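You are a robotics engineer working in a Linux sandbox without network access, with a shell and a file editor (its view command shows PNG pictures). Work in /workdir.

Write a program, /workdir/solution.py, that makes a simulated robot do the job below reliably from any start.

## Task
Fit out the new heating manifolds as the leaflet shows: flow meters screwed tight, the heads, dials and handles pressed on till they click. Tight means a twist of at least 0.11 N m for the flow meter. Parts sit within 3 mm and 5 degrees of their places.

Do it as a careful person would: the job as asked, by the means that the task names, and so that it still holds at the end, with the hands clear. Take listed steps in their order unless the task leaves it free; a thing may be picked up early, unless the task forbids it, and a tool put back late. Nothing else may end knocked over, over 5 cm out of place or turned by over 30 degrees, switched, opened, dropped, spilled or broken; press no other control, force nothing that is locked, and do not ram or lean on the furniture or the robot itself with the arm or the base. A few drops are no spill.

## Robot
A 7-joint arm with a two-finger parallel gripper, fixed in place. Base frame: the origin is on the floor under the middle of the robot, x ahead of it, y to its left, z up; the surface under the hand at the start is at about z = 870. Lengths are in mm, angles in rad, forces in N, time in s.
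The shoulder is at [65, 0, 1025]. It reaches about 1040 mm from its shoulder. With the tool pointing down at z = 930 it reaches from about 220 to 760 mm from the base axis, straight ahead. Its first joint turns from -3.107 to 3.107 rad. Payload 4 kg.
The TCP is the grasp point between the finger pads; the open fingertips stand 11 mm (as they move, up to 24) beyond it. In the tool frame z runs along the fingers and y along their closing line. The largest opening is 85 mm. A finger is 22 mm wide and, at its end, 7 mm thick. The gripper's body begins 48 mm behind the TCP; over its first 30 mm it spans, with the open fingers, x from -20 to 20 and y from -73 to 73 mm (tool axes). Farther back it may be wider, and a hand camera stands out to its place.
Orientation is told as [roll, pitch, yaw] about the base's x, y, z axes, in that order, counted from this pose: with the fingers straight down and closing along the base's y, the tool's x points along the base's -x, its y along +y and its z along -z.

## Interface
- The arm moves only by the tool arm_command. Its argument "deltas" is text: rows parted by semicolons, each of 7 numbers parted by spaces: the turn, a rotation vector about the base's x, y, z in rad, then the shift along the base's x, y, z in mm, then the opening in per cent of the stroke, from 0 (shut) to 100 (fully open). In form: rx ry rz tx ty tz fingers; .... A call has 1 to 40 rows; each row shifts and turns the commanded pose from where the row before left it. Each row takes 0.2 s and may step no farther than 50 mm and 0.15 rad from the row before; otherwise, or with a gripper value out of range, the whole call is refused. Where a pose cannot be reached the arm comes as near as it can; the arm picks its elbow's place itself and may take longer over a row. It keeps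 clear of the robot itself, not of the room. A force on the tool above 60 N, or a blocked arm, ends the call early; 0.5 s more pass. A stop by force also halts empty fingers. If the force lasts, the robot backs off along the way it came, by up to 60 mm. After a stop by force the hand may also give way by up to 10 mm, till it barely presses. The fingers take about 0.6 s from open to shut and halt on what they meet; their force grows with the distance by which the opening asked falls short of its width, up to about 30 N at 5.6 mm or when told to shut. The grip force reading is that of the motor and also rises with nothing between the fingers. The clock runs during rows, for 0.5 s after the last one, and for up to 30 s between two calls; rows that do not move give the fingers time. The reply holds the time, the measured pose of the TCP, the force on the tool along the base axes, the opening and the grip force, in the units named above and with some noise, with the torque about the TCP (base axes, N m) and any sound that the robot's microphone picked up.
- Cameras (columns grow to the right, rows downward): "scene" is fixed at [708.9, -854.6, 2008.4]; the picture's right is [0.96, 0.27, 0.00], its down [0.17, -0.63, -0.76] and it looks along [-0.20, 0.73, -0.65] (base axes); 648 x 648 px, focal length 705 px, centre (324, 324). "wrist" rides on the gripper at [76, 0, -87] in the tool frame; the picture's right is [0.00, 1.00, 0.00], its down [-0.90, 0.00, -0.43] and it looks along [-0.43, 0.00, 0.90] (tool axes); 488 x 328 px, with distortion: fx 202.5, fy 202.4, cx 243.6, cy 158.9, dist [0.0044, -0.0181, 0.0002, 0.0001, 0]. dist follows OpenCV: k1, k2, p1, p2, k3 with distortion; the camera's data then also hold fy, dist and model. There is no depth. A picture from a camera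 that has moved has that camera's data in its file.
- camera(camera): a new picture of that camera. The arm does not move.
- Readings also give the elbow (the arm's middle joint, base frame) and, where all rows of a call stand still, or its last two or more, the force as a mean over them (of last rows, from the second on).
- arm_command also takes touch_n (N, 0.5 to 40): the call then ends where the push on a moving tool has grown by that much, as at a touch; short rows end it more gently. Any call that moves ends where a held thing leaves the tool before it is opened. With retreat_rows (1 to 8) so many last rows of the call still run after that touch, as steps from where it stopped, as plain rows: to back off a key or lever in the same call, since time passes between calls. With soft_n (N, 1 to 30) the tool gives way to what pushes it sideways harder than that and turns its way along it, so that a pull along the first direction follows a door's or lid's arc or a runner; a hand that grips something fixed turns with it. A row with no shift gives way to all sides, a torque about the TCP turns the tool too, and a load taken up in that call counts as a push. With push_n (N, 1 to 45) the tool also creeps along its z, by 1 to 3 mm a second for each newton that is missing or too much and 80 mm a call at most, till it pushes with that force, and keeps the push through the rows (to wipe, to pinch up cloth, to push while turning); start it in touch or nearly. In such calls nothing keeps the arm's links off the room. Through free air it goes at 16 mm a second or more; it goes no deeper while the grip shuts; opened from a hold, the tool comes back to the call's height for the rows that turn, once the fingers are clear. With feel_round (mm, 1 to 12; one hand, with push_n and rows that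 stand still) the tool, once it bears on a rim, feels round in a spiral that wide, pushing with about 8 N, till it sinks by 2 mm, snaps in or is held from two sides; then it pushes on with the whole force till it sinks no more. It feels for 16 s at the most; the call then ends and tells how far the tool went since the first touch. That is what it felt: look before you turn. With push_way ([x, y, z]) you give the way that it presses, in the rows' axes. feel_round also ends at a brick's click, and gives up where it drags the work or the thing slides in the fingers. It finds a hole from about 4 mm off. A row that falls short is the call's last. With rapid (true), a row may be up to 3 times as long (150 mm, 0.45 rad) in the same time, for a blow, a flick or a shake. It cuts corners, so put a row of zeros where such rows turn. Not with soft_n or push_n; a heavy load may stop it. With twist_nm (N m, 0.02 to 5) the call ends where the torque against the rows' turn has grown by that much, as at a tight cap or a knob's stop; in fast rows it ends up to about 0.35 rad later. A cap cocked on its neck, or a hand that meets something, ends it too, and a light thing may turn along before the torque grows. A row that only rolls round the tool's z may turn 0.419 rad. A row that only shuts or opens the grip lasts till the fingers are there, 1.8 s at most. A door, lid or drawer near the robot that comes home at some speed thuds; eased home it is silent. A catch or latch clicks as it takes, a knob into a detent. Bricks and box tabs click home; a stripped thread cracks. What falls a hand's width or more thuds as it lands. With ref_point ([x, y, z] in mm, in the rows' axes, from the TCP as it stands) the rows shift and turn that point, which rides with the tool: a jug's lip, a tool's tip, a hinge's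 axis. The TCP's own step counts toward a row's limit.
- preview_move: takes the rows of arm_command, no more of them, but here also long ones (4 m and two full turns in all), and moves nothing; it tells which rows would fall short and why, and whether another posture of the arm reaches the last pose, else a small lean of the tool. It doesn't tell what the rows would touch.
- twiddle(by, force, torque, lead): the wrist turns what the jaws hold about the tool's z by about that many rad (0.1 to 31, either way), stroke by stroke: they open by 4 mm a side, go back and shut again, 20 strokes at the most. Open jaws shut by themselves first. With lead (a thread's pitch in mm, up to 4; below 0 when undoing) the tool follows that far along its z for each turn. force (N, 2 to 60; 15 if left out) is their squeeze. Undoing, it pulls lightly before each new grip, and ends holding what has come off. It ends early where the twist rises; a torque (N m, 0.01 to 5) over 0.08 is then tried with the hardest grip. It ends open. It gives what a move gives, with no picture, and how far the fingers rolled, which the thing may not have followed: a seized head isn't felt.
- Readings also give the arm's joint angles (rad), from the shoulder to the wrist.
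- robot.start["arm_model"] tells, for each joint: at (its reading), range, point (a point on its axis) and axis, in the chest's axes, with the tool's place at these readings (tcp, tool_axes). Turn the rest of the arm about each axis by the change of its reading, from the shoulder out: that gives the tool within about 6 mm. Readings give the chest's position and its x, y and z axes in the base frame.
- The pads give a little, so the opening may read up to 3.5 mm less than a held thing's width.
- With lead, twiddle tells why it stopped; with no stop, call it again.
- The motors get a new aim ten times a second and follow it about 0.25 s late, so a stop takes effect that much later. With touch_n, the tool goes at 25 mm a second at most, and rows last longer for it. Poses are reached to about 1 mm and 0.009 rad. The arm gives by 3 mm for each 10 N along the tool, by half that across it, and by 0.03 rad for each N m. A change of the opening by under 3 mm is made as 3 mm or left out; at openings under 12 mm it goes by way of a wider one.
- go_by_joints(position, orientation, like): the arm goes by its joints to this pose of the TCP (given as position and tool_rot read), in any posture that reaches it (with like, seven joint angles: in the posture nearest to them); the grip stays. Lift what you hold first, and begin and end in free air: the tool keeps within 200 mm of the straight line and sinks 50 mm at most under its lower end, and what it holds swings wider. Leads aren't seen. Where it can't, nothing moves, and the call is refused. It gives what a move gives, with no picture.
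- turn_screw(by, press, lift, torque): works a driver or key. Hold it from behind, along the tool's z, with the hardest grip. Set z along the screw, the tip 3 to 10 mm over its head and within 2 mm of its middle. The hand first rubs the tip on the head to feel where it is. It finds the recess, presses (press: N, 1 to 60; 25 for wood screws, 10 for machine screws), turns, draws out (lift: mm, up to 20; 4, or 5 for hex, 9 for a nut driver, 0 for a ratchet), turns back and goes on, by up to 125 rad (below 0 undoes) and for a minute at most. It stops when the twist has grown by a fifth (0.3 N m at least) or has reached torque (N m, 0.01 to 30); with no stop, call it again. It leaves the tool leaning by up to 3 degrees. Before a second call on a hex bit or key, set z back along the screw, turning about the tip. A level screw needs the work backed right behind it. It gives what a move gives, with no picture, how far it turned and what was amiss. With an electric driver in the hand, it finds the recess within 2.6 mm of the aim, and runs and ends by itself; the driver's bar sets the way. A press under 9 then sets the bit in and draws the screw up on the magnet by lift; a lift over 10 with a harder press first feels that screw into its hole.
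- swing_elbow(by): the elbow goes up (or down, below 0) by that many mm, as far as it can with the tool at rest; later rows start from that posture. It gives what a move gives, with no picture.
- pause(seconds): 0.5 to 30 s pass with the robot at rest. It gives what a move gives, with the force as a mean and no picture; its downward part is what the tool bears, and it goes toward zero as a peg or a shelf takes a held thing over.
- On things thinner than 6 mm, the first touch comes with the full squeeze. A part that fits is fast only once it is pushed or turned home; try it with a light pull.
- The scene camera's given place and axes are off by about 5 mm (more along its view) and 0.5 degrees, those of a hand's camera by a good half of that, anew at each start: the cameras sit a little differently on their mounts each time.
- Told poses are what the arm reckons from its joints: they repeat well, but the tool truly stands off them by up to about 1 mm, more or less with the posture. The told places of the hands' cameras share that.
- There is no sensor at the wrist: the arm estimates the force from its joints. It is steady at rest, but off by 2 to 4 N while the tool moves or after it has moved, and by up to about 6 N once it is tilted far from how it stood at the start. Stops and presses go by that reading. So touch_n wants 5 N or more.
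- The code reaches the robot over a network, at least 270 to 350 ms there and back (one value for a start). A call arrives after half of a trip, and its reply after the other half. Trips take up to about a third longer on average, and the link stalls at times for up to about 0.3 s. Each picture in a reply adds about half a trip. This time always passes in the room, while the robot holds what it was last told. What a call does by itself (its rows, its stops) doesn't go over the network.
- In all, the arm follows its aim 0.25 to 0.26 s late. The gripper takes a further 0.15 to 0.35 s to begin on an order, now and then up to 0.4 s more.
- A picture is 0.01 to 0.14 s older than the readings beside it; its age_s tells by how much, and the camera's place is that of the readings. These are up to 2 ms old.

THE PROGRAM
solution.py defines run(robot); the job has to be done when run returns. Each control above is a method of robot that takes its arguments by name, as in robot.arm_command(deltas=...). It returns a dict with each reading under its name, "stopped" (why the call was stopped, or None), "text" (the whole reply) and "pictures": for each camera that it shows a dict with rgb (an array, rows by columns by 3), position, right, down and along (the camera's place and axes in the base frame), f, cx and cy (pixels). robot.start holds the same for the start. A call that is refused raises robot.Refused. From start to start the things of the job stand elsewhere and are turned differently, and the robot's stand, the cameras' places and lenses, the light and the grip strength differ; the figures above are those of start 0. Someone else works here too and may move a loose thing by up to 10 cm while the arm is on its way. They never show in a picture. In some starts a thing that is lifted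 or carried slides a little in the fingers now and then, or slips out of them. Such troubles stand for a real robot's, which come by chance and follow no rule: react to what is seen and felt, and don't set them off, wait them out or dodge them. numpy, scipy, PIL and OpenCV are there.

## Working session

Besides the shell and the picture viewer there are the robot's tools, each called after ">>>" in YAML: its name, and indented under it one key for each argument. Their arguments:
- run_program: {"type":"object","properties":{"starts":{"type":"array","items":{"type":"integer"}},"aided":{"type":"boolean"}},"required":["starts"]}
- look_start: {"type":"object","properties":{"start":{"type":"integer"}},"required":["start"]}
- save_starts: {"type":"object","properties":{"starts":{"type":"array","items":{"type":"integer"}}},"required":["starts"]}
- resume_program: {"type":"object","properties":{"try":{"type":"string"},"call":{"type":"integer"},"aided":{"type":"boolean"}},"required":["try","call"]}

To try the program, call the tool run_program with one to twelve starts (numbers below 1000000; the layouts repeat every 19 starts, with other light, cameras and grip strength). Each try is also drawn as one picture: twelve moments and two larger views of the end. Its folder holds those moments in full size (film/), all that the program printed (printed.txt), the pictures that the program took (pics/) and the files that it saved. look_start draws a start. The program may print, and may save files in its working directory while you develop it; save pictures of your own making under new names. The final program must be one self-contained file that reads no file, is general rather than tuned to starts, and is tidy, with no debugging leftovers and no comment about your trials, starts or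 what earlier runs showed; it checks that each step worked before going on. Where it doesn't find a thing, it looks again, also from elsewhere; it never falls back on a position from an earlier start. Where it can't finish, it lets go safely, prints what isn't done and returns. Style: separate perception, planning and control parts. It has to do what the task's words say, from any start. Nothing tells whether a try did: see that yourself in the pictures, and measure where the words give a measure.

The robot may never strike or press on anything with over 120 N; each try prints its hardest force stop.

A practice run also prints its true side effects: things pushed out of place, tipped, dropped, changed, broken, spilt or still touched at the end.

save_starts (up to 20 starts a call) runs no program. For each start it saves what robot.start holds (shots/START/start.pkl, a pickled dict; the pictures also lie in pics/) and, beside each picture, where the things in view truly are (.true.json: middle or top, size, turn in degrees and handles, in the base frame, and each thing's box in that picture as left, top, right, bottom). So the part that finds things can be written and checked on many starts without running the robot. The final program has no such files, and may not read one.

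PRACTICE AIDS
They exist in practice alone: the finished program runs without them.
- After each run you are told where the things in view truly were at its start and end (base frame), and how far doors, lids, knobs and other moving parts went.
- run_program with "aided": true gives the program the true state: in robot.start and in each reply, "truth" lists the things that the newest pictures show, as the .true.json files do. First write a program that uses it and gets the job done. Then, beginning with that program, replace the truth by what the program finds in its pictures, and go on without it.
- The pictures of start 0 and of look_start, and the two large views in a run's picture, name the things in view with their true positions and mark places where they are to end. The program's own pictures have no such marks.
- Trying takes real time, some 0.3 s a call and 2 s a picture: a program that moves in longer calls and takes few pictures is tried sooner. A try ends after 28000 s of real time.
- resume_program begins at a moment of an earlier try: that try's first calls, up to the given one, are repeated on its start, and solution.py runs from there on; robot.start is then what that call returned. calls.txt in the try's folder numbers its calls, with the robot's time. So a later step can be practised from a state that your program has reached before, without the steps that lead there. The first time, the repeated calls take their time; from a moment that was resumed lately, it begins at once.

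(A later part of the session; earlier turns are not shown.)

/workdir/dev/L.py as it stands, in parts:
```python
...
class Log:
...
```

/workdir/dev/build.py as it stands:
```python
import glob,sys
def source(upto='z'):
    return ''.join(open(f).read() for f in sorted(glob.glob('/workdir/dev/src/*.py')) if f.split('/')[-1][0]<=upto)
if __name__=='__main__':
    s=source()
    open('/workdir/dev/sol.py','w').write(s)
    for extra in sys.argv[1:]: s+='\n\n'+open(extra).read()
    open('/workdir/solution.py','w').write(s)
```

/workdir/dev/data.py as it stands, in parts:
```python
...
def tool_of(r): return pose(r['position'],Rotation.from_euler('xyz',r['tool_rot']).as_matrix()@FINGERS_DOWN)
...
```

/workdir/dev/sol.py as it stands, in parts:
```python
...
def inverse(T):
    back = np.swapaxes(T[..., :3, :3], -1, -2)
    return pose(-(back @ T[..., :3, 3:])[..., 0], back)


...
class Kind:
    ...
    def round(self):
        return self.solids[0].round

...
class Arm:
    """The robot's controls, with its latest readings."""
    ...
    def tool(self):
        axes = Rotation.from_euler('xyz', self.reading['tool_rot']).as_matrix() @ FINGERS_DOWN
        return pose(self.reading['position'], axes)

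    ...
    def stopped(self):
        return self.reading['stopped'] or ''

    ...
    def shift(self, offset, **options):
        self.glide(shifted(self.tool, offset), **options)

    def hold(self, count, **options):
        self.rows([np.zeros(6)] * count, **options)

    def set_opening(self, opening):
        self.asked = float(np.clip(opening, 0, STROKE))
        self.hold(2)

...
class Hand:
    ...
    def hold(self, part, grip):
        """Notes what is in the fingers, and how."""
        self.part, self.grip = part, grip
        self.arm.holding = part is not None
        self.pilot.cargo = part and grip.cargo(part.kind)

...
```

>>> run_program:
  starts: [1,2,4,9,12,14]
  aided: true

```text
start 1: the program crashed; ended at 344 s after 157 calls; force stops 0; side effects: none; picture: runs/014_start1/film.png
truly, at the start (base frame, mm): valve insert middle [430.0, 189.0, 888.0], turned 83.0 degrees; valve insert middle [653.0, -65.0, 888.0], turned -166.0 degrees; valve insert middle [425.0, -41.0, 888.0], turned 156.0 degrees; valve insert middle [508.0, 364.0, 888.0], turned -81.0 degrees; flow meter middle [689.0, 103.0, 883.0], turned 162.0 degrees; valve head middle [598.0, -433.0, 890.0], turned -116.0 degrees; flow meter middle [643.0, 231.0, 883.0], turned -140.0 degrees; valve head middle [474.0, -605.0, 890.0], turned -48.0 degrees; flow meter middle [620.0, 95.0, 883.0], turned 82.0 degrees; valve head middle [464.0, -364.0, 890.0], turned 149.0 degrees; flow meter middle [652.0, 185.0, 883.0], turned 159.0 degrees; valve head middle [510.0, -506.0, 890.0], turned -88.0 degrees; dial thermometer middle [574.0, 306.0, 894.0], turned -128.0 degrees; wing handle middle [709.0, -486.0, 878.0], turned 141.0 degrees; dial thermometer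 middle [533.0, 60.0, 898.0], turned 160.0 degrees; wing handle middle [602.0, -673.0, 878.0], turned 124.0 degrees
truly, at the end (base frame, mm): valve insert middle [430.0, 189.0, 888.0], turned 83.0 degrees; valve insert middle [576.0, -161.0, 947.0], turned 88.0 degrees; valve insert middle [425.0, -41.0, 888.0], turned 156.0 degrees; valve insert middle [576.0, -110.0, 947.0], turned -53.0 degrees; flow meter middle [689.0, 103.0, 883.0], turned 162.0 degrees; valve head middle [598.0, -433.0, 890.0], turned -116.0 degrees; flow meter middle [643.0, 231.0, 883.0], turned -140.0 degrees; valve head middle [474.0, -605.0, 890.0], turned -48.0 degrees; flow meter middle [692.0, 4.0, 883.0], turned -13.0 degrees; valve head middle [471.0, -409.0, 896.0], turned -150.0 degrees; flow meter middle [652.0, 185.0, 883.0], turned 159.0 degrees; valve head middle [510.0, -506.0, 890.0], turned -88.0 degrees; dial thermometer middle [574.0, 306.0, 894.0], turned -128.0 degrees; wing handle middle [709.0, -486.0, 878.0], turned 141.0 degrees; dial thermometer middle [504.0, 139.0, 895.0], turned -173.0 degrees; wing handle middle [602.0, -673.0, 878.0], turned 124.0 degrees
Not fitted: valve insert, valve insert, valve head, valve head, valve head, valve head, flow meter, flow meter, flow meter, flow meter, blue dial, red dial, blue handle, red handle.
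Traceback (most recent call last):
  File "solution.py", line 2502, in g
    try: r = f(*a, **k)
             ~^^^^^^^^^
  File "solution.py", line 2371, in advance
    raise Trouble(f'no grip on the {part.kind.name}')
<run_path>.Trouble: no grip on the valve insert

During handling of the above exception, another exception occurred:

Traceback (most recent call last):
  File "solution.py", line 2540, in run
    try: _run(robot)
         ~~~~^^^^^^^
  File "solution.py", line 2456, in run
    job.work()
    ~~~~~~~~^^
  File "solution.py", line 2431, in work
    self.fill(seat)
    ~~~~~~~~~^^^^^^
  File "solution.py", line 2421, in fill
    self.attempt(part, seat)
    ~~~~~~~~~~~~^^^^^^^^^^^^
  File "solution.py", line 2383, in attempt
    self.advance(part, seat)
    ~~~~~~~~~~~~^^^^^^^^^^^^
  File "solution.py", line 2504, in g
    if loud: say('  TROUBLE in', name, type(e).__name__, e, 'at', inM(job.arm.tool[:3, 3]) if job.site.manifold is not None else '', traceback.extract_tb(e.__traceback__)[-3].name)
                                                                                                                                     ~~~~~~~~~~~~~~~~~~~~~~~~~~~~~~~~~~~~~^^^^
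IndexError: list index out of range

start 2: the program ran to its end; ended at 2111 s after 838 calls; force stops 0; side effects: none; picture: runs/014_start2/film.png
truly, at the start (base frame, mm): valve insert middle [553.0, 337.0, 888.0], turned -16.0 degrees; valve insert middle [360.0, 452.0, 888.0], turned 124.0 degrees; valve insert middle [278.0, 203.0, 888.0], turned -101.0 degrees; valve insert middle [611.0, 293.0, 888.0], turned 103.0 degrees; flow meter middle [392.0, 73.0, 915.0], turned -1.0 degrees; valve head middle [482.0, -338.0, 890.0], turned 113.0 degrees; flow meter middle [524.0, 225.0, 883.0], turned 16.0 degrees; valve head middle [387.0, -437.0, 890.0], turned -99.0 degrees; flow meter middle [546.0, 30.0, 883.0], turned -74.0 degrees; valve head middle [313.0, -479.0, 890.0], turned -158.0 degrees; flow meter middle [271.0, 353.0, 883.0], turned 101.0 degrees; valve head middle [351.0, -266.0, 890.0], turned -161.0 degrees; dial thermometer middle [423.0, 460.0, 886.0], turned -2.0 degrees; wing handle middle [609.0, -545.0, 878.0], turned -14.0 degrees; dial thermometer middle [299.0, 473.0, 886.0], turned 150.0 degrees; wing handle middle [408.0, -588.0, 878.0], turned 157.0 degrees
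truly, at the end (base frame, mm): flow meter middle [342.0, 15.0, 967.0], turned -5.0 degrees; valve head middle [426.0, -110.0, 964.0], turned 134.0 degrees; flow meter middle [342.0, -85.0, 967.0], turned -39.0 degrees; valve head middle [426.0, -60.0, 964.0], turned -29.0 degrees; flow meter middle [342.0, -35.0, 967.0], turned 135.0 degrees; valve head middle [426.0, -160.0, 964.0], turned 162.0 degrees; flow meter middle [342.0, -135.0, 967.0], turned 32.0 degrees; valve head middle [426.0, -10.0, 964.0], turned 157.0 degrees; dial thermometer middle [342.0, 73.0, 946.0], turned -167.0 degrees; wing handle middle [342.0, 138.0, 950.0], turned -90.0 degrees; dial thermometer middle [426.0, 73.0, 946.0], turned -104.0 degrees; wing handle middle [426.0, 138.0, 950.0], turned 90.0 degrees; beech dowel middle [731.0, 29.0, 1133.0], turned -94.0 degrees; brackets drawer middle [746.0, 54.0, 1063.0], slid to 0.0 (shut 0.0, open 160.0); dowels drawer middle [746.0, 54.0, 1145.0], slid to 0.0 (shut 0.0, open 160.0); coach screws drawer middle [746.0, 54.0, 981.0], slid to 0.0 (shut 0.0, open 160.0)
truly, parts that move: brackets drawer slides from 0 (shut) to 160 (open) mm: 0 at the start, 0 to 0 on the way, 0 at the end; dowels drawer slides from 0 (shut) to 160 (open) mm: 0 at the start, 0 to 0 on the way, 0 at the end; coach screws drawer slides from 0 (shut) to 160 (open) mm: 0 at the start, 0 to 0 on the way, 0 at the end
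All parts are fitted.

start 4: the program ran to its end; ended at 2094 s after 820 calls; force stops 0; side effects: none; picture: runs/014_start4/film.png
truly, at the start (base frame, mm): valve insert middle [377.0, 401.0, 888.0], turned 130.0 degrees; valve insert middle [489.0, 464.0, 888.0], turned -137.0 degrees; valve insert middle [382.0, 306.0, 888.0], turned -106.0 degrees; valve insert middle [652.0, 83.0, 888.0], turned 95.0 degrees; flow meter middle [599.0, 284.0, 883.0], turned -118.0 degrees; valve head middle [593.0, -71.0, 890.0], turned -135.0 degrees; flow meter middle [492.0, 93.0, 895.0], turned 93.0 degrees; valve head middle [419.0, -497.0, 890.0], turned 84.0 degrees; flow meter middle [581.0, 386.0, 883.0], turned -85.0 degrees; valve head middle [560.0, -397.0, 890.0], turned -136.0 degrees; flow meter middle [609.0, 235.0, 883.0], turned 65.0 degrees; valve head middle [540.0, -497.0, 890.0], turned -112.0 degrees; dial thermometer middle [388.0, 111.0, 886.0], turned -171.0 degrees; wing handle middle [486.0, -582.0, 878.0], turned 144.0 degrees; dial thermometer middle [420.0, 514.0, 886.0], turned -157.0 degrees; wing handle middle [530.0, -298.0, 878.0], turned 44.0 degrees
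truly, at the end (base frame, mm): flow meter middle [442.0, 15.0, 967.0], turned -24.0 degrees; valve head middle [526.0, -10.0, 964.0], turned 126.0 degrees; flow meter middle [442.0, -85.0, 967.0], turned 121.0 degrees; valve head middle [526.0, -110.0, 964.0], turned -56.0 degrees; flow meter middle [442.0, -135.0, 967.0], turned 83.0 degrees; valve head middle [526.0, -160.0, 964.0], turned -49.0 degrees; flow meter middle [442.0, -35.0, 967.0], turned 175.0 degrees; valve head middle [526.0, -60.0, 964.0], turned -130.0 degrees; dial thermometer middle [442.0, 73.0, 946.0], turned -64.0 degrees; wing handle middle [442.0, 138.0, 950.0], turned -90.0 degrees; dial thermometer middle [526.0, 73.0, 946.0], turned 148.0 degrees; wing handle middle [526.0, 138.0, 950.0], turned -90.0 degrees; brackets drawer middle [846.0, 54.0, 1063.0], slid to 0.0 (shut 0.0, open 160.0); dowels drawer middle [846.0, 54.0, 1145.0], slid to 0.0 (shut 0.0, open 160.0); coach screws drawer middle [846.0, 54.0, 981.0], slid to 0.0 (shut 0.0, open 160.0); nickel bars drawer middle [846.0, 231.0, 1063.0], slid to 0.0 (shut 0.0, open 160.0)
truly, parts that move: brackets drawer slides from 0 (shut) to 160 (open) mm: 0 at the start, 0 to 0 on the way, 0 at the end; dowels drawer slides from 0 (shut) to 160 (open) mm: 0 at the start, 0 to 0 on the way, 0 at the end; coach screws drawer slides from 0 (shut) to 160 (open) mm: 0 at the start, 0 to 0 on the way, 0 at the end; nickel bars drawer slides from 0 (shut) to 160 (open) mm: 0 at the start, 0 to 0 on the way, 0 at the end
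All parts are fitted.

start 9: the program ran to its end; ended at 2079 s after 802 calls; force stops 0; side effects: none; picture: runs/014_start9/film.png
truly, at the start (base frame, mm): valve insert middle [547.0, 174.0, 888.0], turned -163.0 degrees; valve insert middle [615.0, 22.0, 888.0], turned 69.0 degrees; valve insert middle [552.0, 107.0, 888.0], turned -85.0 degrees; valve insert middle [529.0, 289.0, 888.0], turned 96.0 degrees; flow meter middle [454.0, 441.0, 883.0], turned -34.0 degrees; valve head middle [419.0, -433.0, 890.0], turned 58.0 degrees; flow meter middle [544.0, 1.0, 883.0], turned -29.0 degrees; valve head middle [452.0, -344.0, 890.0], turned 157.0 degrees; flow meter middle [575.0, 380.0, 883.0], turned 130.0 degrees; valve head middle [653.0, -163.0, 890.0], turned -37.0 degrees; flow meter middle [541.0, -51.0, 883.0], turned 49.0 degrees; valve head middle [642.0, -422.0, 890.0], turned 8.0 degrees; dial thermometer middle [655.0, 159.0, 886.0], turned 54.0 degrees; wing handle middle [603.0, -289.0, 878.0], turned -18.0 degrees; dial thermometer middle [402.0, 304.0, 895.0], turned 107.0 degrees; wing handle middle [520.0, -249.0, 878.0], turned 82.0 degrees
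truly, at the end (base frame, mm): flow meter middle [392.0, -135.0, 967.0], turned 49.0 degrees; valve head middle [476.0, -110.0, 964.0], turned -35.0 degrees; flow meter middle [392.0, -85.0, 967.0], turned -58.0 degrees; valve head middle [476.0, -60.0, 964.0], turned -178.0 degrees; flow meter middle [392.0, -35.0, 967.0], turned -124.0 degrees; valve head middle [476.0, -160.0, 964.0], turned 96.0 degrees; flow meter middle [392.0, 15.0, 967.0], turned 38.0 degrees; valve head middle [475.0, -10.0, 972.0], turned 139.0 degrees; dial thermometer middle [392.0, 73.0, 946.0], turned 35.0 degrees; wing handle middle [392.0, 138.0, 950.0], turned -90.0 degrees; dial thermometer middle [476.0, 73.0, 946.0], turned -14.0 degrees; wing handle middle [476.0, 138.0, 950.0], turned -90.0 degrees; brackets drawer middle [796.0, 54.0, 1063.0], slid to 0.0 (shut 0.0, open 160.0); dowels drawer middle [796.0, 54.0, 1145.0], slid to 0.0 (shut 0.0, open 160.0); jointing biscuit middle [756.0, -82.0, 1130.0], turned -88.0 degrees; coach screws drawer middle [796.0, 54.0, 981.0], slid to 0.0 (shut 0.0, open 160.0)
truly, parts that move: brackets drawer slides from 0 (shut) to 160 (open) mm: 0 at the start, 0 to 0 on the way, 0 at the end; dowels drawer slides from 0 (shut) to 160 (open) mm: 0 at the start, 0 to 0 on the way, 0 at the end; coach screws drawer slides from 0 (shut) to 160 (open) mm: 0 at the start, 0 to 0 on the way, 0 at the end
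All parts are fitted.

start 12: the program crashed; ended at 128 s after 51 calls; force stops 0; side effects: none; picture: runs/014_start12/film.png
truly, at the start (base frame, mm): valve insert middle [516.0, 306.0, 888.0], turned -70.0 degrees; valve insert middle [713.0, 158.0, 888.0], turned -98.0 degrees; valve insert middle [658.0, 351.0, 888.0], turned -139.0 degrees; valve insert middle [640.0, 211.0, 888.0], turned -97.0 degrees; flow meter middle [413.0, 272.0, 895.0], turned -86.0 degrees; valve head middle [508.0, -335.0, 890.0], turned 167.0 degrees; flow meter middle [477.0, 267.0, 895.0], turned -104.0 degrees; valve head middle [648.0, -304.0, 890.0], turned 104.0 degrees; flow meter middle [662.0, 489.0, 883.0], turned -39.0 degrees; valve head middle [429.0, -411.0, 890.0], turned 78.0 degrees; flow meter middle [483.0, 194.0, 895.0], turned 122.0 degrees; valve head middle [659.0, -41.0, 890.0], turned 100.0 degrees; dial thermometer middle [684.0, 434.0, 886.0], turned 93.0 degrees; wing handle middle [663.0, -141.0, 878.0], turned 69.0 degrees; dial thermometer middle [421.0, 568.0, 886.0], turned 77.0 degrees; wing handle middle [583.0, -123.0, 878.0], turned 116.0 degrees
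truly, at the end (base frame, mm): valve insert middle [516.0, 306.0, 888.0], turned -70.0 degrees; valve insert middle [713.0, 158.0, 888.0], turned -98.0 degrees; valve insert middle [658.0, 351.0, 888.0], turned -139.0 degrees; valve insert middle [640.0, 211.0, 888.0], turned -97.0 degrees; flow meter middle [413.0, 272.0, 895.0], turned -86.0 degrees; valve head middle [508.0, -335.0, 890.0], turned 167.0 degrees; flow meter middle [477.0, 267.0, 895.0], turned -104.0 degrees; valve head middle [648.0, -304.0, 890.0], turned 104.0 degrees; flow meter middle [662.0, 489.0, 883.0], turned -39.0 degrees; valve head middle [429.0, -411.0, 890.0], turned 78.0 degrees; flow meter middle [483.0, 194.0, 895.0], turned 122.0 degrees; valve head middle [659.0, -41.0, 890.0], turned 100.0 degrees; dial thermometer middle [684.0, 434.0, 886.0], turned 93.0 degrees; wing handle middle [663.0, -141.0, 878.0], turned 69.0 degrees; dial thermometer middle [421.0, 568.0, 886.0], turned 77.0 degrees; wing handle middle [583.0, -123.0, 878.0], turned 116.0 degrees
Not fitted: valve insert, valve insert, valve insert, valve insert, valve head, valve head, valve head, valve head, flow meter, flow meter, flow meter, flow meter, blue dial, red dial, blue handle, red handle.
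Traceback (most recent call last):
  File "solution.py", line 2502, in g
    try: r = f(*a, **k)
             ~^^^^^^^^^
  File "solution.py", line 2371, in advance
    raise Trouble(f'no grip on the {part.kind.name}')
<run_path>.Trouble: no grip on the blue handle

During handling of the above exception, another exception occurred:

Traceback (most recent call last):
  File "solution.py", line 2540, in run
    try: _run(robot)
         ~~~~^^^^^^^
  File "solution.py", line 2456, in run
    job.work()
    ~~~~~~~~^^
  File "solution.py", line 2428, in work
    self.make_room()
    ~~~~~~~~~~~~~~^^
  File "solution.py", line 2411, in make_room
    self.attempt(min(parts, key=lambda part: part.setbacks), None)
    ~~~~~~~~~~~~^^^^^^^^^^^^^^^^^^^^^^^^^^^^^^^^^^^^^^^^^^^^^^^^^^
  File "solution.py", line 2383, in attempt
    self.advance(part, seat)
    ~~~~~~~~~~~~^^^^^^^^^^^^
  File "solution.py", line 2504, in g
    if loud: say('  TROUBLE in', name, type(e).__name__, e, 'at', inM(job.arm.tool[:3, 3]) if job.site.manifold is not None else '', traceback.extract_tb(e.__traceback__)[-3].name)
                                                                                                                                     ~~~~~~~~~~~~~~~~~~~~~~~~~~~~~~~~~~~~~^^^^
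IndexError: list index out of range

start 14: the program crashed; ended at 277 s after 123 calls; force stops 0; side effects: none; picture: runs/014_start14/film.png
truly, at the start (base frame, mm): valve insert middle [445.0, 561.0, 888.0], turned -31.0 degrees; valve insert middle [328.0, 171.0, 888.0], turned -149.0 degrees; valve insert middle [667.0, 201.0, 888.0], turned -17.0 degrees; valve insert middle [591.0, 142.0, 888.0], turned 174.0 degrees; flow meter middle [508.0, 297.0, 883.0], turned 165.0 degrees; valve head middle [343.0, -180.0, 890.0], turned 149.0 degrees; flow meter middle [538.0, 108.0, 883.0], turned 10.0 degrees; valve head middle [364.0, -342.0, 890.0], turned 75.0 degrees; flow meter middle [426.0, 28.0, 895.0], turned 87.0 degrees; valve head middle [440.0, -173.0, 890.0], turned -30.0 degrees; flow meter middle [539.0, 409.0, 883.0], turned 63.0 degrees; valve head middle [444.0, -272.0, 890.0], turned -89.0 degrees; dial thermometer middle [336.0, 277.0, 886.0], turned -112.0 degrees; wing handle middle [525.0, -253.0, 878.0], turned -10.0 degrees; dial thermometer middle [367.0, 590.0, 886.0], turned 109.0 degrees; wing handle middle [459.0, -414.0, 878.0], turned -97.0 degrees
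truly, at the end (base frame, mm): valve insert middle [445.0, 561.0, 888.0], turned -31.0 degrees; valve insert middle [328.0, 171.0, 888.0], turned -149.0 degrees; valve insert middle [667.0, 201.0, 888.0], turned -17.0 degrees; valve insert middle [591.0, 142.0, 888.0], turned 174.0 degrees; flow meter middle [594.0, 23.0, 883.0], turned 144.0 degrees; valve head middle [343.0, -180.0, 890.0], turned 149.0 degrees; flow meter middle [598.0, -95.0, 883.0], turned -169.0 degrees; valve head middle [364.0, -342.0, 890.0], turned 75.0 degrees; flow meter middle [426.0, 28.0, 895.0], turned 87.0 degrees; valve head middle [374.0, -527.0, 896.0], turned -109.0 degrees; flow meter middle [539.0, 409.0, 883.0], turned 63.0 degrees; valve head middle [444.0, -272.0, 890.0], turned -89.0 degrees; dial thermometer middle [336.0, 277.0, 886.0], turned -112.0 degrees; wing handle middle [525.0, -253.0, 878.0], turned -10.0 degrees; dial thermometer middle [367.0, 590.0, 886.0], turned 109.0 degrees; wing handle middle [459.0, -414.0, 878.0], turned -97.0 degrees
Not fitted: valve insert, valve insert, valve insert, valve insert, valve head, valve head, valve head, valve head, flow meter, flow meter, flow meter, flow meter, blue dial, red dial, blue handle, red handle.
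Traceback (most recent call last):
  File "solution.py", line 2502, in g
    try: r = f(*a, **k)
             ~^^^^^^^^^
  File "solution.py", line 2367, in advance
    raise Trouble(f'the {part.kind.name} is not where it was')
<run_path>.Trouble: the red handle is not where it was

During handling of the above exception, another exception occurred:

Traceback (most recent call last):
  File "solution.py", line 2540, in run
    try: _run(robot)
         ~~~~^^^^^^^
  File "solution.py", line 2456, in run
    job.work()
    ~~~~~~~~^^
  File "solution.py", line 2428, in work
    self.make_room()
    ~~~~~~~~~~~~~~^^
  File "solution.py", line 2411, in make_room
    self.attempt(min(parts, key=lambda part: part.setbacks), None)
    ~~~~~~~~~~~~^^^^^^^^^^^^^^^^^^^^^^^^^^^^^^^^^^^^^^^^^^^^^^^^^^
  File "solution.py", line 2383, in attempt
    self.advance(part, seat)
    ~~~~~~~~~~~~^^^^^^^^^^^^
  File "solution.py", line 2504, in g
    if loud: say('  TROUBLE in', name, type(e).__name__, e, 'at', inM(job.arm.tool[:3, 3]) if job.site.manifold is not None else '', traceback.extract_tb(e.__traceback__)[-3].name)
                                                                                                                                     ~~~~~~~~~~~~~~~~~~~~~~~~~~~~~~~~~~~~~^^^^
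IndexError: list index out of range
```

```bash
cd /workdir && sed -i 's/traceback.extract_tb(e.__traceback__)\[-3\].name/[f.name for f in traceback.extract_tb(e.__traceback__) if f.name != "g"][1:3]/' dev/rec.py && cut -c1-170 runs/014_start9/trace.txt
```

```text
49 114s setup 11s [-132.   -99.5] clutter [[-98, 571]] 678 missing [] 16 
51 125s plan blue handle[88,-322,7] t90 m0.97 TRUE[1.4,0.3,-0.0] t90 c9.6 w54/70 sl75 lean15 -> flat0 [-62, -640] 0.9s
58 139s   reach TRUE[1.5,-0.5,-0.4] t90 short 1.3
66 155s   inhand same m0.96 TRUE[1.5,-0.3,0.7] t0
68 161s   lowered -1.8 
74 171s plan meter[115,-65,14] t98 m0.96 TRUE[0.6,0.5,-0.4] t99 c10.4 w27/43 sl105 lean7 -> flat98 [158, -203] 2.5s
84 199s   reach TRUE[-0.6,-0.2,0.4] t99 short 0.3
94 223s   inhand same m0.67 TRUE[-0.2,-0.1,1.3] t98
96 228s   lowered 0.1 
101 235s plan meter[101,-130,14] t99 m0.94 TRUE[1.2,-0.2,-0.4] t99 c10.5 w17/33 sl75 lean26 -> hole0 [-75, 167] 1.4s
111 262s   reach TRUE[-1.1,-0.9,0.2] t99 short 0.7
120 283s   inhand same m0.69 TRUE[-1.1,-0.2,0.9] t0
122 289s   lowered -0.4 
129 305s plan insert[119,34,19] t0 m1.00 TRUE[0.4,0.2,-0.0] t0 c1.1 w22/38 sl0 lean0 -> fit0 [42, -83] 1.0s
135 317s   reach TRUE[1.1,0.0,0.0] t0 short 1.3
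142 330s   inhand same m0.59 TRUE[1.8,-0.2,-0.7] t1
144 336s   lowered -1.3 
144 336s   drop_in True -1.3  
147 339s   seat 0 [0.77, -0.88, 58.96, 0.12, 0.91] TRUE[1.0,0.4,-1.2] t0
150 343s plan insert[181,-51,19] t0 m0.98 TRUE[0.8,0.5,-0.0] t0 c2.7 w22/38 sl15 lean15 -> fit0 [42, -133] 2.8s
158 362s   reach TRUE[-0.1,1.0,0.1] t0 short 0.6
166 380s   inhand same m0.53 TRUE[-0.0,-0.3,0.6] t0
168 386s   lowered -0.6 
168 386s   drop_in True -0.6  
171 389s   seat 1 [0.73, 0.35, -18.98, -0.04, 0.88] TRUE[1.0,0.4,-1.2] t0
173 392s plan insert[113,101,19] t0 m0.92 TRUE[0.5,0.6,-0.0] t0 c1.1 w22/38 sl0 lean0 -> fit0 [42, -183] 0.9s
180 404s   reach TRUE[1.0,-0.4,0.0] t0 short 0.7
187 416s   inhand MOVED [-1.2  0.3 -0.8] [ 1. -6.  0.] m0.58 TRUE[-0.1,0.3,0.5] t1
190 423s   lowered 17.3 
191 429s   FELT : it sank and bears again, or is h 
191 429s   drop_in True -0.1  
194 433s   seat 2 [0.68, 0.76, 20.45, 0.04, 1.0] TRUE[1.0,0.4,-1.2] t0
197 438s plan insert[96,216,19] t0 m0.74 TRUE[0.1,0.3,-0.0] t0 c1.3 w22/38 sl0 lean0 -> fit0 [42, -233] 0.8s
204 456s   TROUBLE in advance Trouble the valve insert is not where it was at [95, 216, 87] take
207 461s plan insert[110,142,11] t79 m0.77 TRUE[0.5,-0.6,-0.5] t78 c7.2 w22/31 sl30 lean50 -> fit0 [42, -233] 0.3s
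217 486s   reach TRUE[0.4,-0.4,1.0] t78 short 1.0
224 499s   inhand same m0.53 TRUE[-1.0,0.1,2.5] t1
226 505s   lowered 0.3 
226 505s   drop_in True 0.3  
229 508s   seat 3 [0.51, 1.93, -124.66, -0.24, 0.75] TRUE[1.0,0.4,-1.2] t0
232 512s plan head[210,-494,19] t90 m0.94 TRUE[0.9,0.1,-0.1] t90 c5.8 w40/56 sl45 lean45 -> flat0 [138, -480] 2.4s
240 534s   reach TRUE[0.8,0.1,0.8] t90 short 0.9
248 553s   inhand same m0.91 TRUE[0.0,0.0,0.7] t0
250 559s   lowered 0.4 
256 568s plan head[138,-480,24] t0 m0.89 TRUE[0.7,-0.0,-0.6] t0 c0.2 w40/56 sl0 lean0 -> fit0 [42, -83] 0.3s
264 584s   reach TRUE[-0.6,0.1,0.6] t0 short 1.0
274 608s   inhand same m0.91 TRUE[-0.7,0.1,-0.5] t1
276 613s   lowered 5.6 
279 631s   press_on True -18.1 snap 
282 635s   seat 4 [0.9, 8.15, 1322.9, 0.56, 1.0] TRUE[-0.0,0.4,6.9] t2
286 641s plan head[17,-416,19] t90 m0.92 TRUE[0.8,0.5,-0.1] t90 c6.7 w40/56 sl75 lean15 -> flat0 [-62, -400] 1.7s
292 654s   reach TRUE[0.6,-0.8,-0.0] t90 short 0.6
300 672s   inhand same m0.86 TRUE[1.6,-0.2,1.2] t1
302 678s   lowered -1.3 snappop
308 687s plan head[-62,-399,24] t0 m1.00 TRUE[0.8,0.8,-0.6] t0 c0.2 w40/56 sl0 lean0 -> fit0 [42, -133] 0.3s
315 704s   reach TRUE[0.0,-0.9,0.6] t0 short 0.6
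322 717s   inhand same m0.82 TRUE[0.8,0.0,0.0] t0
324 723s   lowered 5.1 
327 735s   press_on True -2.0 snap 
330 739s   seat 5 [0.74, -0.51, 895.97, 0.43, 1.0] TRUE[1.0,0.4,-1.1] t0
334 745s plan head[-15,-505,19] t90 m0.93 TRUE[1.3,0.4,-0.1] t90 c5.6 w40/56 sl45 lean45 -> flat0 [-22, -460] 0.7s
343 770s   reach TRUE[0.9,0.6,0.9] t90 short 1.5
351 789s   inhand same m0.87 TRUE[-0.0,-0.3,0.4] t0
353 795s   lowered 0.3 snap
359 803s plan head[-24,-459,24] t0 m0.92 TRUE[0.6,0.0,-0.6] t0 c0.2 w40/56 sl0 lean0 -> fit0 [42, -183] 0.3s
367 819s   reach TRUE[0.6,-0.0,0.6] t0 short 0.9
374 831s   inhand same m0.89 TRUE[0.3,-0.1,-0.3] t0
376 837s   lowered 4.9 
378 840s   press_on True -2.0 snap 
381 844s   seat 6 [0.89, -1.21, 1073.92, 0.55, 0.88] TRUE[1.0,0.4,-1.1] t0
385 850s plan head[218,-235,19] t90 m0.84 TRUE[1.3,0.4,-0.1] t90 c11.4 w40/56 sl120 lean30 -> flat90 [30, -398] 2.7s
394 870s   reach TRUE[0.7,-1.2,0.6] t90 short 1.4
401 883s   inhand same m0.94 TRUE[0.3,0.0,1.0] t90
403 889s   lowered -0.1 snap
409 897s plan head[20,-423,19] t90 m0.93 TRUE[1.7,0.6,-0.1] t90 c5.4 w40/56 sl45 lean45 -> flat0 [18, -420] 0.8s
419 922s   reach TRUE[1.0,1.1,1.0] t90 short 0.8
428 943s   inhand same m0.89 TRUE[-0.5,-0.5,0.8] t0
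430 949s   lowered 0.7 snap
436 957s plan head[18,-418,24] t0 m0.89 TRUE[0.6,-0.1,-0.6] t0 c0.2 w40/56 sl0 lean0 -> fit0 [42, -233] 0.3s
444 975s   reach TRUE[0.6,0.4,0.7] t0 short 0.5
452 993s   inhand same m0.83 TRUE[0.5,-0.3,-0.6] t0
454 999s   lowered 5.3 
456 1002s   press_on True -1.1 snap 
459 1006s   seat 7 [0.82, -0.81, 844.87, 0.38, 1.0] TRUE[1.0,0.4,-1.1] t1
463 1012s plan meter[-75,166,36] t0 m0.91 TRUE[1.2,0.0,0.1] t0 c0.2 w27/43 sl0 lean0 -> fit0 [-42, -58] 0.3s
470 1029s   reach TRUE[-0.4,-1.1,-0.1] t0 short 0.8
481 1057s   inhand same m0.72 TRUE[-0.4,-1.1,0.1] t0
483 1062s   lowered 4.0 
485 1152s   screw_in True -0.6  1.257
487 1154s   seat 8 [0.94, 0.19, 735.28, 0.76, 1.0] TRUE[1.0,0.4,-0.7] t0
491 1160s plan meter[147,300,14] t98 m0.91 TRUE[0.5,0.4,-0.4] t99 c7.7 w27/43 sl60 lean38 -> hole0 [17, 167] 0.7s
499 1177s   reach TRUE[0.3,0.7,0.3] t99 short 1.2
508 1198s   inhand same m0.97 TRUE[1.7,-0.2,1.1] t1
510 1204s   lowered -0.1 
516 1213s plan meter[17,166,36] t0 m0.97 TRUE[0.9,0.5,0.1] t0 c0.2 w27/43 sl0 lean0 -> fit0 [-42, -108] 0.3s
525 1238s   reach TRUE[-0.2,1.0,-0.0] t0 short 0.3
534 1260s   inhand same m0.86 TRUE[0.1,-0.2,-0.2] t2
536 1265s   lowered 4.1 
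538 1363s   screw_in True 0.5  2.199
540 1365s   seat 9 [0.85, 0.83, 800.0, 0.81, 1.0] TRUE[1.0,0.4,-0.7] t0
544 1370s plan meter[157,-181,14] t98 m0.84 TRUE[0.8,0.5,-0.4] t98 c7.8 w27/43 sl60 lean38 -> hole0 [17, 167] 0.7s
552 1389s   reach TRUE[0.7,0.8,0.0] t98 short 0.7
561 1411s   inhand same m0.96 TRUE[1.1,0.3,0.9] t0
563 1417s   lowered -0.7 
569 1428s plan meter[17,166,36] t0 m0.94 TRUE[1.3,0.4,0.1] t0 c0.2 w27/43 sl0 lean0 -> fit0 [-42, -158] 0.3s
578 1452s   reach TRUE[-0.3,1.1,-0.0] t0 short 1.0
585 1463s   inhand same m0.68 TRUE[0.5,0.5,-0.2] t1
587 1469s   lowered 3.9 
589 1558s   screw_in True -0.7  1.606
591 1560s   seat 10 [0.86, 0.54, 786.99, 0.82, 1.0] TRUE[1.0,0.4,-0.7] t0
595 1566s plan meter[13,372,14] t98 m0.82 TRUE[1.1,1.0,-0.4] t99 c8.2 w27/43 sl75 lean23 -> hole0 [-75, 167] 1.0s
602 1583s   reach TRUE[-0.1,1.4,0.4] t99 short 0.5
609 1596s   inhand same m0.84 TRUE[-1.8,0.1,0.3] t0
611 1603s   lowered -1.1 
617 1612s plan meter[-75,167,36] t0 m0.98 TRUE[1.3,0.4,0.1] t0 c0.2 w27/43 sl0 lean0 -> fit0 [-42, -208] 0.3s
624 1628s   reach TRUE[-0.9,1.0,-0.1] t0 short 0.7
631 1640s   inhand same m0.84 TRUE[-0.7,-0.1,-0.0] t0
633 1646s   lowered 3.9 
635 1736s   screw_in True -0.1  1.676
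637 1738s   seat 11 [0.9, 1.15, 740.77, 0.77, 1.0] TRUE[1.0,0.4,-0.7] t0
641 1744s plan blue dial[-32,231,32] t1 m0.98 TRUE[1.1,0.1,-0.2] t0 c0.6 w40/56 sl0 lean1 -> fit0 [42, 0] 0.6s
647 1754s   reach TRUE[1.0,0.4,1.3] t0 short 1.2
654 1768s   inhand same m0.91 TRUE[0.4,0.2,1.0] t1
656 1773s   lowered 9.5 
657 1791s   FELT  
659 1794s   press_on True 0.3 snap 
662 1798s   seat 12 [0.97, 2.15, 773.27, 0.66, 1.0] TRUE[1.0,0.4,-0.8] t1
666 1804s plan red dial[221,86,23] t0 m1.00 TRUE[1.2,-0.0,-0.2] t0 c6.5 w40/56 sl45 lean45 -> hole0 [-75, 167] 1.7s
673 1819s   reach TRUE[0.9,-0.3,1.1] t0 short 1.2
680 1833s   inhand same m0.93 TRUE[1.2,-0.4,1.0] t1
682 1839s   lowered -0.2 snap
687 1845s plan red dial[-75,165,33] t0 m0.97 TRUE[0.4,0.1,-1.1] t0 c0.4 w40/56 sl0 lean0 -> fit0 [-42, 0] 0.2s
695 1862s   reach TRUE[0.5,-0.1,1.1] t0 short 1.0
703 1878s   inhand same m0.87 TRUE[0.9,-0.3,0.7] t1
705 1883s   lowered 10.7 
706 1887s   FELT : it sank and bears again, or is h snap
708 1890s   press_on True 0.4 snap 
711 1894s   seat 13 [0.98, 1.18, 452.62, 0.38, 1.0] TRUE[1.0,0.4,-0.8] t0
715 1902s plan blue handle[-62,-639,15] t0 m0.97 TRUE[1.5,0.6,0.0] t0 c0.8 w16/32 sl0 lean0 -> fit0 [42, 65] 0.2s
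722 1914s   reach TRUE[-0.0,-1.3,-0.0] t0 short 0.6
729 1927s   inhand same m0.68 TRUE[0.6,0.2,-0.0] t0
731 1932s   lowered 7.4 
733 1936s   press_on True -0.6 snap 
736 1939s   seat 14 [0.9, 0.78, 598.38, 0.89, 1.0] TRUE[1.0,0.4,-0.7] t0
739 1944s plan red handle[169,-364,7] t90 m0.95 TRUE[0.4,0.5,0.0] t90 c7.0 w54/70 sl60 lean30 -> flat0 [18, -420] 1.1s
747 1962s   reach TRUE[-0.6,-0.1,0.3] t90 short 1.0
756 1984s   inhand same m0.83 TRUE[0.0,-0.8,1.6] t0
758 1990s   lowered -0.0 snap
764 1998s plan red handle[17,-419,15] t0 m0.90 TRUE[0.9,0.7,0.0] t0 c0.8 w16/32 sl0 lean0 -> fit0 [-42, 65] 0.2s
772 2015s   reach TRUE[1.0,-1.0,-0.0] t0 short 1.1
779 2027s   inhand same m0.70 TRUE[0.8,0.1,0.3] t0
781 2033s   lowered 1.0 
783 2036s   press_on True -0.1 snap 
786 2040s   seat 15 [0.78, 0.27, 594.33, 0.88, 1.0] TRUE[1.0,0.4,-0.7] t0
800 2071s   seat 0 None TRUE[1.0,0.4,-1.2] t0
800 2071s   seat 1 None TRUE[1.0,0.4,-1.2] t0
800 2071s   seat 2 None TRUE[1.0,0.4,-1.2] t0
800 2071s   seat 3 None TRUE[1.0,0.4,-1.2] t0
800 2071s   seat 4 [0.85, 7.12, 884.84, 0.41, 1.0] TRUE[-0.0,0.4,6.9] t2
800 2071s   seat 5 [0.9, -0.95, 618.15, 0.46, 0.69] TRUE[1.0,0.4,-1.1] t0
800 2071s   seat 6 [0.88, -1.79, 596.72, 0.42, 0.68] TRUE[1.0,0.4,-1.1] t0
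800 2071s   seat 7 [0.8, -1.52, 922.61, 0.56, 0.72] TRUE[1.0,0.4,-1.1] t1
800 2071s   seat 8 [0.92, -0.25, 769.58, 0.72, 1.0] TRUE[1.0,0.4,-0.7] t0
800 2071s   seat 9 [0.9, -0.11, 842.81, 0.82, 0.96] TRUE[1.0,0.4,-0.7] t0
800 2071s   seat 10 [0.92, 0.02, 586.83, 0.73, 0.77] TRUE[1.0,0.4,-0.7] t0
800 2071s   seat 11 [0.91, 0.02, 647.42, 0.71, 0.89] TRUE[1.0,0.4,-0.7] t0
800 2071s   seat 12 [0.96, 1.44, 561.11, 0.58, 0.84] TRUE[1.0,0.4,-0.8] t1
800 2071s   seat 13 [0.96, 0.71, 609.65, 0.57, 0.91] TRUE[1.0,0.4,-0.8] t0
800 2071s   seat 14 [0.84, -0.06, 500.39, 0.83, 0.73] TRUE[1.0,0.4,-0.7] t0
800 2071s   seat 15 [0.87, -0.74, 544.78, 0.81, 0.91] TRUE[1.0,0.4,-0.7] t0
802 2079s END cpu 73 []
```

```bash
cd /workdir && for s in 1 12 14; do echo == $s; cut -c1-190 runs/014_start$s/trace.txt | grep -v '^  \|^Trace\|^$\|^During\|^<run\|^Index'; done
```

```text
== 1
44 103s setup 10s [-132.   -99.5] clutter [[-93, 568]] 666 missing [] 16 
46 113s plan head[-71,-335,20] t90 m0.83 TRUE[0.5,-0.1,-0.1] t90 c6.8 w40/56 sl75 lean15 -> flat0 [-62, -380] 1.3s
53 128s   reach TRUE[0.5,-0.3,0.0] t90 short 0.1
61 145s   inhand same m0.85 TRUE[0.7,-0.0,0.3] t0
63 151s   lowered -0.2 
70 164s plan blue dial[0,87,36] t0 m0.98 TRUE[0.2,1.0,0.0] t0 c3.3 w40/56 sl0 lean0 -> hole0 [-29, 167] 1.2s
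78 184s   reach TRUE[0.4,-1.1,0.1] t0 short 1.3
84 194s   inhand same m0.68 TRUE[0.9,-0.5,-0.8] t0
86 200s   lowered -0.7 
91 206s plan meter[77,121,15] t99 m0.89 TRUE[1.5,0.9,-0.4] t98 c11.2 w17/33 sl105 lean6 -> flat98 [158, 64] 1.6s
97 219s   reach TRUE[1.2,-0.7,0.5] t98 short 1.3
104 233s   inhand same m0.71 TRUE[-0.2,-0.2,0.6] t99
106 238s   lowered -0.0 
111 247s plan insert[-25,391,20] t0 m0.75 TRUE[0.1,1.4,0.0] t0 c1.1 w22/38 sl0 lean0 -> fit0 [42, -83] 0.9s
117 262s   reach TRUE[1.5,-1.1,0.0] t0 short 0.6
124 275s   inhand same m0.65 TRUE[0.9,0.6,-0.3] t0
126 281s   lowered -0.3 
126 281s   drop_in True -0.3  
129 284s   seat 0 [0.83, 0.6, 30.89, 0.06, 0.93] TRUE[1.2,0.9,-0.3] t0
132 288s plan insert[120,-38,20] t0 m0.96 TRUE[0.4,1.0,-0.0] t0 c1.1 w22/38 sl0 lean0 -> fit0 [42, -133] 0.8s
139 305s   reach TRUE[1.0,-0.8,0.0] t0 short 0.1
146 319s   inhand same m0.45 TRUE[0.0,-0.7,0.4] t0
148 325s   lowered -0.2 
148 325s   drop_in True -0.2  
151 329s   seat 1 [0.67, 0.78, 78.75, 0.15, 0.93] TRUE[1.2,-0.1,-0.3] t0
155 337s plan insert[-109,-14,20] t0 m0.77 TRUE[1.0,1.4,-0.0] t0 NONE 1.7s
157 344s CRASH Traceback (most recent call last):
== 12
47 112s setup 10s [-129.9  -99.5] clutter [[-96, 569]] 698 missing [] 16 head[21,-507,20] t90 m0.48
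49 122s plan blue handle[100,-295,7] t90 m0.96 TRUE[-0.1,1.1,0.0] t90 NONE 0.7s
51 128s CRASH Traceback (most recent call last):
== 14
50 116s setup 10s [-130.   -99.5] clutter [[-95, 569]] 690 missing [] 16 
52 126s plan head[5,-346,20] t90 m0.92 TRUE[-0.1,-1.0,-0.1] t90 c6.6 w40/56 sl75 lean15 -> flat0 [-60, -700] 2.0s
60 144s   reach TRUE[-0.9,0.5,0.2] t90 short 0.5
67 158s   inhand same m0.83 TRUE[-0.3,-0.3,1.0] t1
69 164s   lowered 0.8 
76 178s plan meter[83,122,14] t99 m0.95 TRUE[-0.5,-0.0,-0.4] t99 c10.9 w27/43 sl105 lean12 -> flat98 [160, -183] 1.3s
82 190s   reach TRUE[0.5,-0.2,0.5] t99 short 1.2
89 202s   inhand same m0.76 TRUE[0.5,-0.5,0.9] t99
91 208s   lowered -0.3 
96 215s plan meter[105,-74,14] t98 m0.96 TRUE[-0.6,-0.4,-0.4] t98 c11.3 w27/36 sl105 lean12 -> flat98 [160, -236] 1.7s
105 238s   reach TRUE[0.3,0.3,0.4] t98 short 1.0
114 258s   inhand same m0.82 TRUE[0.1,-0.1,0.3] t98
116 264s   lowered -0.4 
123 277s CRASH Traceback (most recent call last):
```

```bash
cd /workdir/dev && export OMP_NUM_THREADS=1 && python - <<'E'
from L import *
def sh(L,a,b):
    M=inverse(L.sites[0][2]['M'])
    for n in range(a,b+1):
        name,kw,r=L.calls[n]
        if name=='camera' or isinstance(r,str): continue
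        T=M@tool_of(r); print(n,name[:5],{k:v for k,v in kw.items() if k in('push_n','touch_n','feel_round','by')},T[:3,3].round(1),T[:3,2].round(2)[:2],'F',r['ft_force'],'w',r['grip_width'],r['finger_force'],r.get('heard') or '',(r['stopped'] or '')[:70],r.get('the tool went since the first touch',''),'t',r['time'])
L=Log('14_9'); sh(L,275,281); print(); sh(L,324,329); print(); sh(L,376,380); print(); sh(L,656,660);print(); sh(L,483,486)
E
grep -h "press_on\|pop" /workdir/runs/014_start[24]/trace.txt | cut -c1-60 | tr '\n' ';'
```

```text
275 arm_c {} [ 41.9 -82.8 146.1] [0. 0.] F [-1.7, -1.6, -0.2] w 39.8 28.3    t 609.3
276 arm_c {'touch_n': 7.0} [ 42.6 -82.5 115.1] [0. 0.] F [0.5, 0.4, 1.4] w 39.8 29.3  stopped in row 16: the force on the tool changed by as much as was ask  t 613.2
277 arm_c {'push_n': 22} [ 42.6 -82.8 111.6] [0.01 0.01] F [-4.4, 1.8, 20.7] w 39.8 28.6    t 615.7
278 arm_c {'push_n': 32, 'feel_round': 4} [ 41.8 -79.8  88.5] [ 0.05 -0.13] F [0.4, -1.3, -4.2] w 40.2 29.1 snap stopped in row 8: it sank and bears again, or is held from two sides;  [-0.5, 2.6, -22.9] t 630.1
279 arm_c {} [ 42.  -79.9  91.4] [ 0.05 -0.13] F [0.7, -0.5, -11.8] w 39.8 28.3    t 631.2
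280 arm_c {} [ 42.5 -80.   96.4] [ 0.06 -0.13] F [-0.9, -1.5, 1.2] w 48.8 0.0 pop   t 632.8
281 arm_c {} [ 39.8 -73.6 141.1] [ 0.06 -0.13] F [-0.8, -1.2, -0.9] w 48.8 0.0    t 634.6

324 arm_c {'touch_n': 7.0} [  42.7 -132.5  115.7] [0. 0.] F [-1.1, -0.2, 1.1] w 40.2 28.3  stopped in row 16: the force on the tool changed by as much as was ask  t 722.9
325 arm_c {'push_n': 22} [  42.5 -132.6  112.6] [0.01 0.  ] F [-3.5, 1.1, 21.1] w 40.2 28.9    t 725.4
326 arm_c {'push_n': 32, 'feel_round': 4} [  42.9 -131.9  108.6] [ 0.01 -0.03] F [1.0, -1.3, -0.9] w 40.2 29.7 snap stopped in row 8: it sank and bears again, or is held from two sides;  [0.1, 0.7, -0.4] t 734.0
327 arm_c {} [  42.9 -131.9  108.6] [ 0.01 -0.03] F [1.3, -1.2, -7.3] w 40.2 29.1    t 735.0
328 arm_c {} [  42.9 -131.8  108.7] [ 0.01 -0.03] F [-0.2, -0.6, -0.5] w 49.1 0.1    t 737.1
329 arm_c {} [  41.8 -129.9  157.6] [ 0.01 -0.03] F [-1.4, -1.3, -0.9] w 49.1 0.1    t 738.9

376 arm_c {'touch_n': 7.0} [  42.8 -183.   115.1] [ 0.   -0.01] F [-0.6, -0.8, 1.1] w 40.2 29.7  stopped in row 16: the force on the tool changed by as much as was ask  t 836.6
377 arm_c {'push_n': 22} [  42.8 -183.6  108.2] [ 0.01 -0.01] F [-1.5, -2.6, 16.7] w 40.2 29.2 snap   t 839.0
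378 arm_c {} [  42.9 -183.7  108.2] [ 0.01 -0.01] F [0.6, -3.1, 8.2] w 40.2 29.2    t 840.0
379 arm_c {} [  42.9 -183.7  108.2] [ 0.01 -0.01] F [-0.6, -2.9, 1.3] w 49.1 0.2    t 842.1
380 arm_c {} [  40.8 -183.2  148.9] [ 0.   -0.01] F [-0.1, -1.3, 0.0] w 49.1 0.0    t 843.9

656 arm_c {'touch_n': 7.0} [ 43.    0.9 111.3] [ 0. -0.] F [0.6, -1.6, -2.8] w 39.8 28.6  stopped in row 13: the force on the tool changed by as much as was ask  t 1773.3
657 arm_c {'push_n': 20, 'feel_round': 4} [ 43.    1.5 106.4] [ 0.   -0.02] F [-0.6, -12.0, 7.2] w 39.8 28.5   [-0.1, 0.7, -1.8] t 1790.9
658 arm_c {'push_n': 22} [ 42.7   1.3 102.1] [ 0.01 -0.01] F [-4.0, -11.7, 21.8] w 39.8 28.9 snap   t 1793.4
659 arm_c {} [ 42.8   1.3 102.1] [ 0.01 -0.01] F [-0.2, -11.2, 8.4] w 39.8 28.5    t 1794.4
660 arm_c {} [ 42.8   1.1 102.1] [ 0.   -0.01] F [-0.9, -1.7, 0.1] w 49.1 0.0    t 1796.4

483 arm_c {'touch_n': 7.0} [-41.3 -57.4 113.3] [ 0.01 -0.  ] F [2.8, 0.6, 1.5] w 26.5 28.4  stopped in row 15: the force on the tool changed by as much as was ask  t 1062.1
484 twidd {'by': 22} [-40.4 -57.7 108.8] [ 0. -0.] F [-1.1, -2.1, -0.8] w 39.8 0.0    t 1128.2
485 twidd {'by': 8} [-40.9 -57.8 108.7] [ 0. -0.] F [1.2, -2.8, -0.4] w 39.8 0.0  the twist at the wrist rose to the torque asked for  t 1152.1
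486 arm_c {} [-41.7 -57.7 154.2] [ 0. -0.] F [0.2, -1.2, -2.1] w 39.8 0.1    t 1153.9
258 551s   press_on True 1.0 snap ;308 650s   press_on True -1.1 snap ;358 751s   press_on True -1.1 snap ;407 860s   press_on False 2.4  ;415 877s   press_on True -1.7 snap ;665 1760s   press_on True -0.5 snap ;691 1809s   press_on True -0.0 snap ;742 1909s   press_on True 1.7 snap ;821 2076s   press_on True -0.2 snap ;232 535s   press_on True -1.5 snap ;282 639s   press_on True -1.8 snap ;331 740s   press_on True -0.5 snap ;379 844s   press_on True -1.8 snap ;672 1779s   press_on True -1.0 snap ;702 1850s   press_on True 1.3 snap ;752 1951s   press_on True -1.1 snap ;801 2050s   press_on True -0.7 snap ;
```

```bash
cd /workdir && for s in 2 4; do echo == $s; cut -c1-170 runs/014_start$s/trace.txt | grep -B1 "TROUBLE\|MOVED\|FELT\|ROUND\|SEARCH\|PUT\|REPLAN\|False" | grep -v '^--'; done
```

```text
== 2
128 284s   reach TRUE[0.2,-0.3,0.0] t0 short 0.8
137 304s   inhand MOVED [-1.   0.1 -0.4] [ 0. -5.  0.] m0.70 TRUE[0.5,0.7,-0.2] t0
139 309s   lowered 16.5 
140 315s   FELT : it sank and bears again, or is h 
176 380s   reach TRUE[0.1,0.5,-0.0] t0 short 1.7
180 388s   TROUBLE in advance Slip the part slipped out of the fingers at [95, 50, 334] swing
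184 396s   ROUND valve insert  insert[203,74,11] t79 m0.75
197 426s   reach TRUE[-0.4,-0.5,0.3] t90 short 1.4
204 437s   TROUBLE in advance Refusal go_by_joints was refused: it found no way there; nothing moved at [0, -144, 242] swing
204 437s   PUT ASIDE
204 437s   REPLAN flat [160, -260, 0]
405 841s   lowered 5.1 
407 860s   press_on False 2.4  
409 865s   holds_fast False 34.3  
439 924s   lowered 8.6 
440 942s   FELT  
688 1802s   lowered 9.9 
689 1806s   FELT : it sank and bears again, or is h snap
730 1884s   reach TRUE[-0.1,0.1,-0.0] t0 short 1.0
737 1897s   inhand MOVED [-0.2  0.   4.8] [ 0.  7. -0.] m0.74 TRUE[-1.5,-0.5,7.0] t5
739 1902s   lowered 10.4 
740 1906s   FELT : it sank and bears again, or is h snap
818 2065s   lowered 7.7 
819 2072s   FELT : it sank and bears again, or is h snap
== 4
108 274s   reach TRUE[-0.2,0.5,0.0] t0 short 0.4
110 278s   TROUBLE in advance Slip the part slipped out of the fingers at [169, 9, 76] glide
116 289s   ROUND valve insert  insert[5,392,19] t0 m0.73; insert[-107,328,19] t0 m0.67; insert[-98,234,11] t79 m0.59; insert[171,12,19] t0 m0.87
125 306s   reach TRUE[0.2,0.1,0.0] t0 short 0.9
132 319s   inhand MOVED [-2.6 -0.1 -0.9] [-0.  1.  0.] m0.68 TRUE[-0.1,0.6,-0.1] t2
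146 348s   reach TRUE[1.5,0.3,0.0] t0 short 0.5
153 363s   inhand MOVED [-3.7 -0.   4.1] [ 0. -7.  0.] m0.75 TRUE[2.2,-0.6,-1.3] t0
155 368s   lowered 11.6 
156 375s   FELT : it sank and bears again, or is h 
464 1109s   reach TRUE[-0.5,-1.0,0.4] t99 short 0.5
468 1117s   TROUBLE in advance Slip the part slipped out of the fingers at [84, 183, 143] swing
472 1124s   ROUND flow meter  meter[159,-160,14] t98 m0.84; meter[188,170,14] t98 m0.94; meter[97,321,14] t98 m0.94
528 1333s   reach TRUE[-0.2,1.0,0.5] t98 short 0.8
531 1339s   TROUBLE in advance Slip the part slipped out of the fingers at [157, -150, 136] glide
536 1347s   ROUND flow meter  meter[96,322,14] t98 m0.79; meter[150,-185,14] t98 m0.94
```

```bash
cd /workdir/dev && cat > xa.py <<'E'
def run(robot):
    arm = Arm(robot); arm.asked = 0
    def p(tag): print(tag, arm.tool[:3, 3].round(1), arm.tool[:2, 2].round(3), arm.reading['ft_force'], arm.reading.get('mean force'), arm.reading.get('heard'), arm.stopped[:50])
    p('start')
    for f in (10, 14, 17, 20, 22, 24, 26):
        arm.hold(8, push_n=f, push_way=[0, 0, -1]); p(f)
        if arm.sounds: break
    if not arm.sounds:
        arm.shift(Z * 8); arm.set_opening(49); p('open'); arm.shift(Z * 42); arm.set_opening(0)
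        arm.shift(-Z * 25, step=2.5, touch_n=6); p('touch')
        for f in (10, 14, 17, 20, 23, 26, 30, 35):
            arm.hold(8, push_n=f, push_way=[0, 0, -1]); p(f)
            if arm.sounds: break
E
python build.py xa.py; head -3 ../runs/014_start9/calls.txt; sed -n 274,279p ../runs/014_start9/calls.txt | cut -c1-120
```

```text
1 0.2 s camera
2 4.1 s go_by_joints
3 7.2 s go_by_joints
274 608.0 s camera
275 609.3 s arm_command
276 613.2 s arm_command
277 615.7 s arm_command
278 630.1 s arm_command
279 631.2 s arm_command
```

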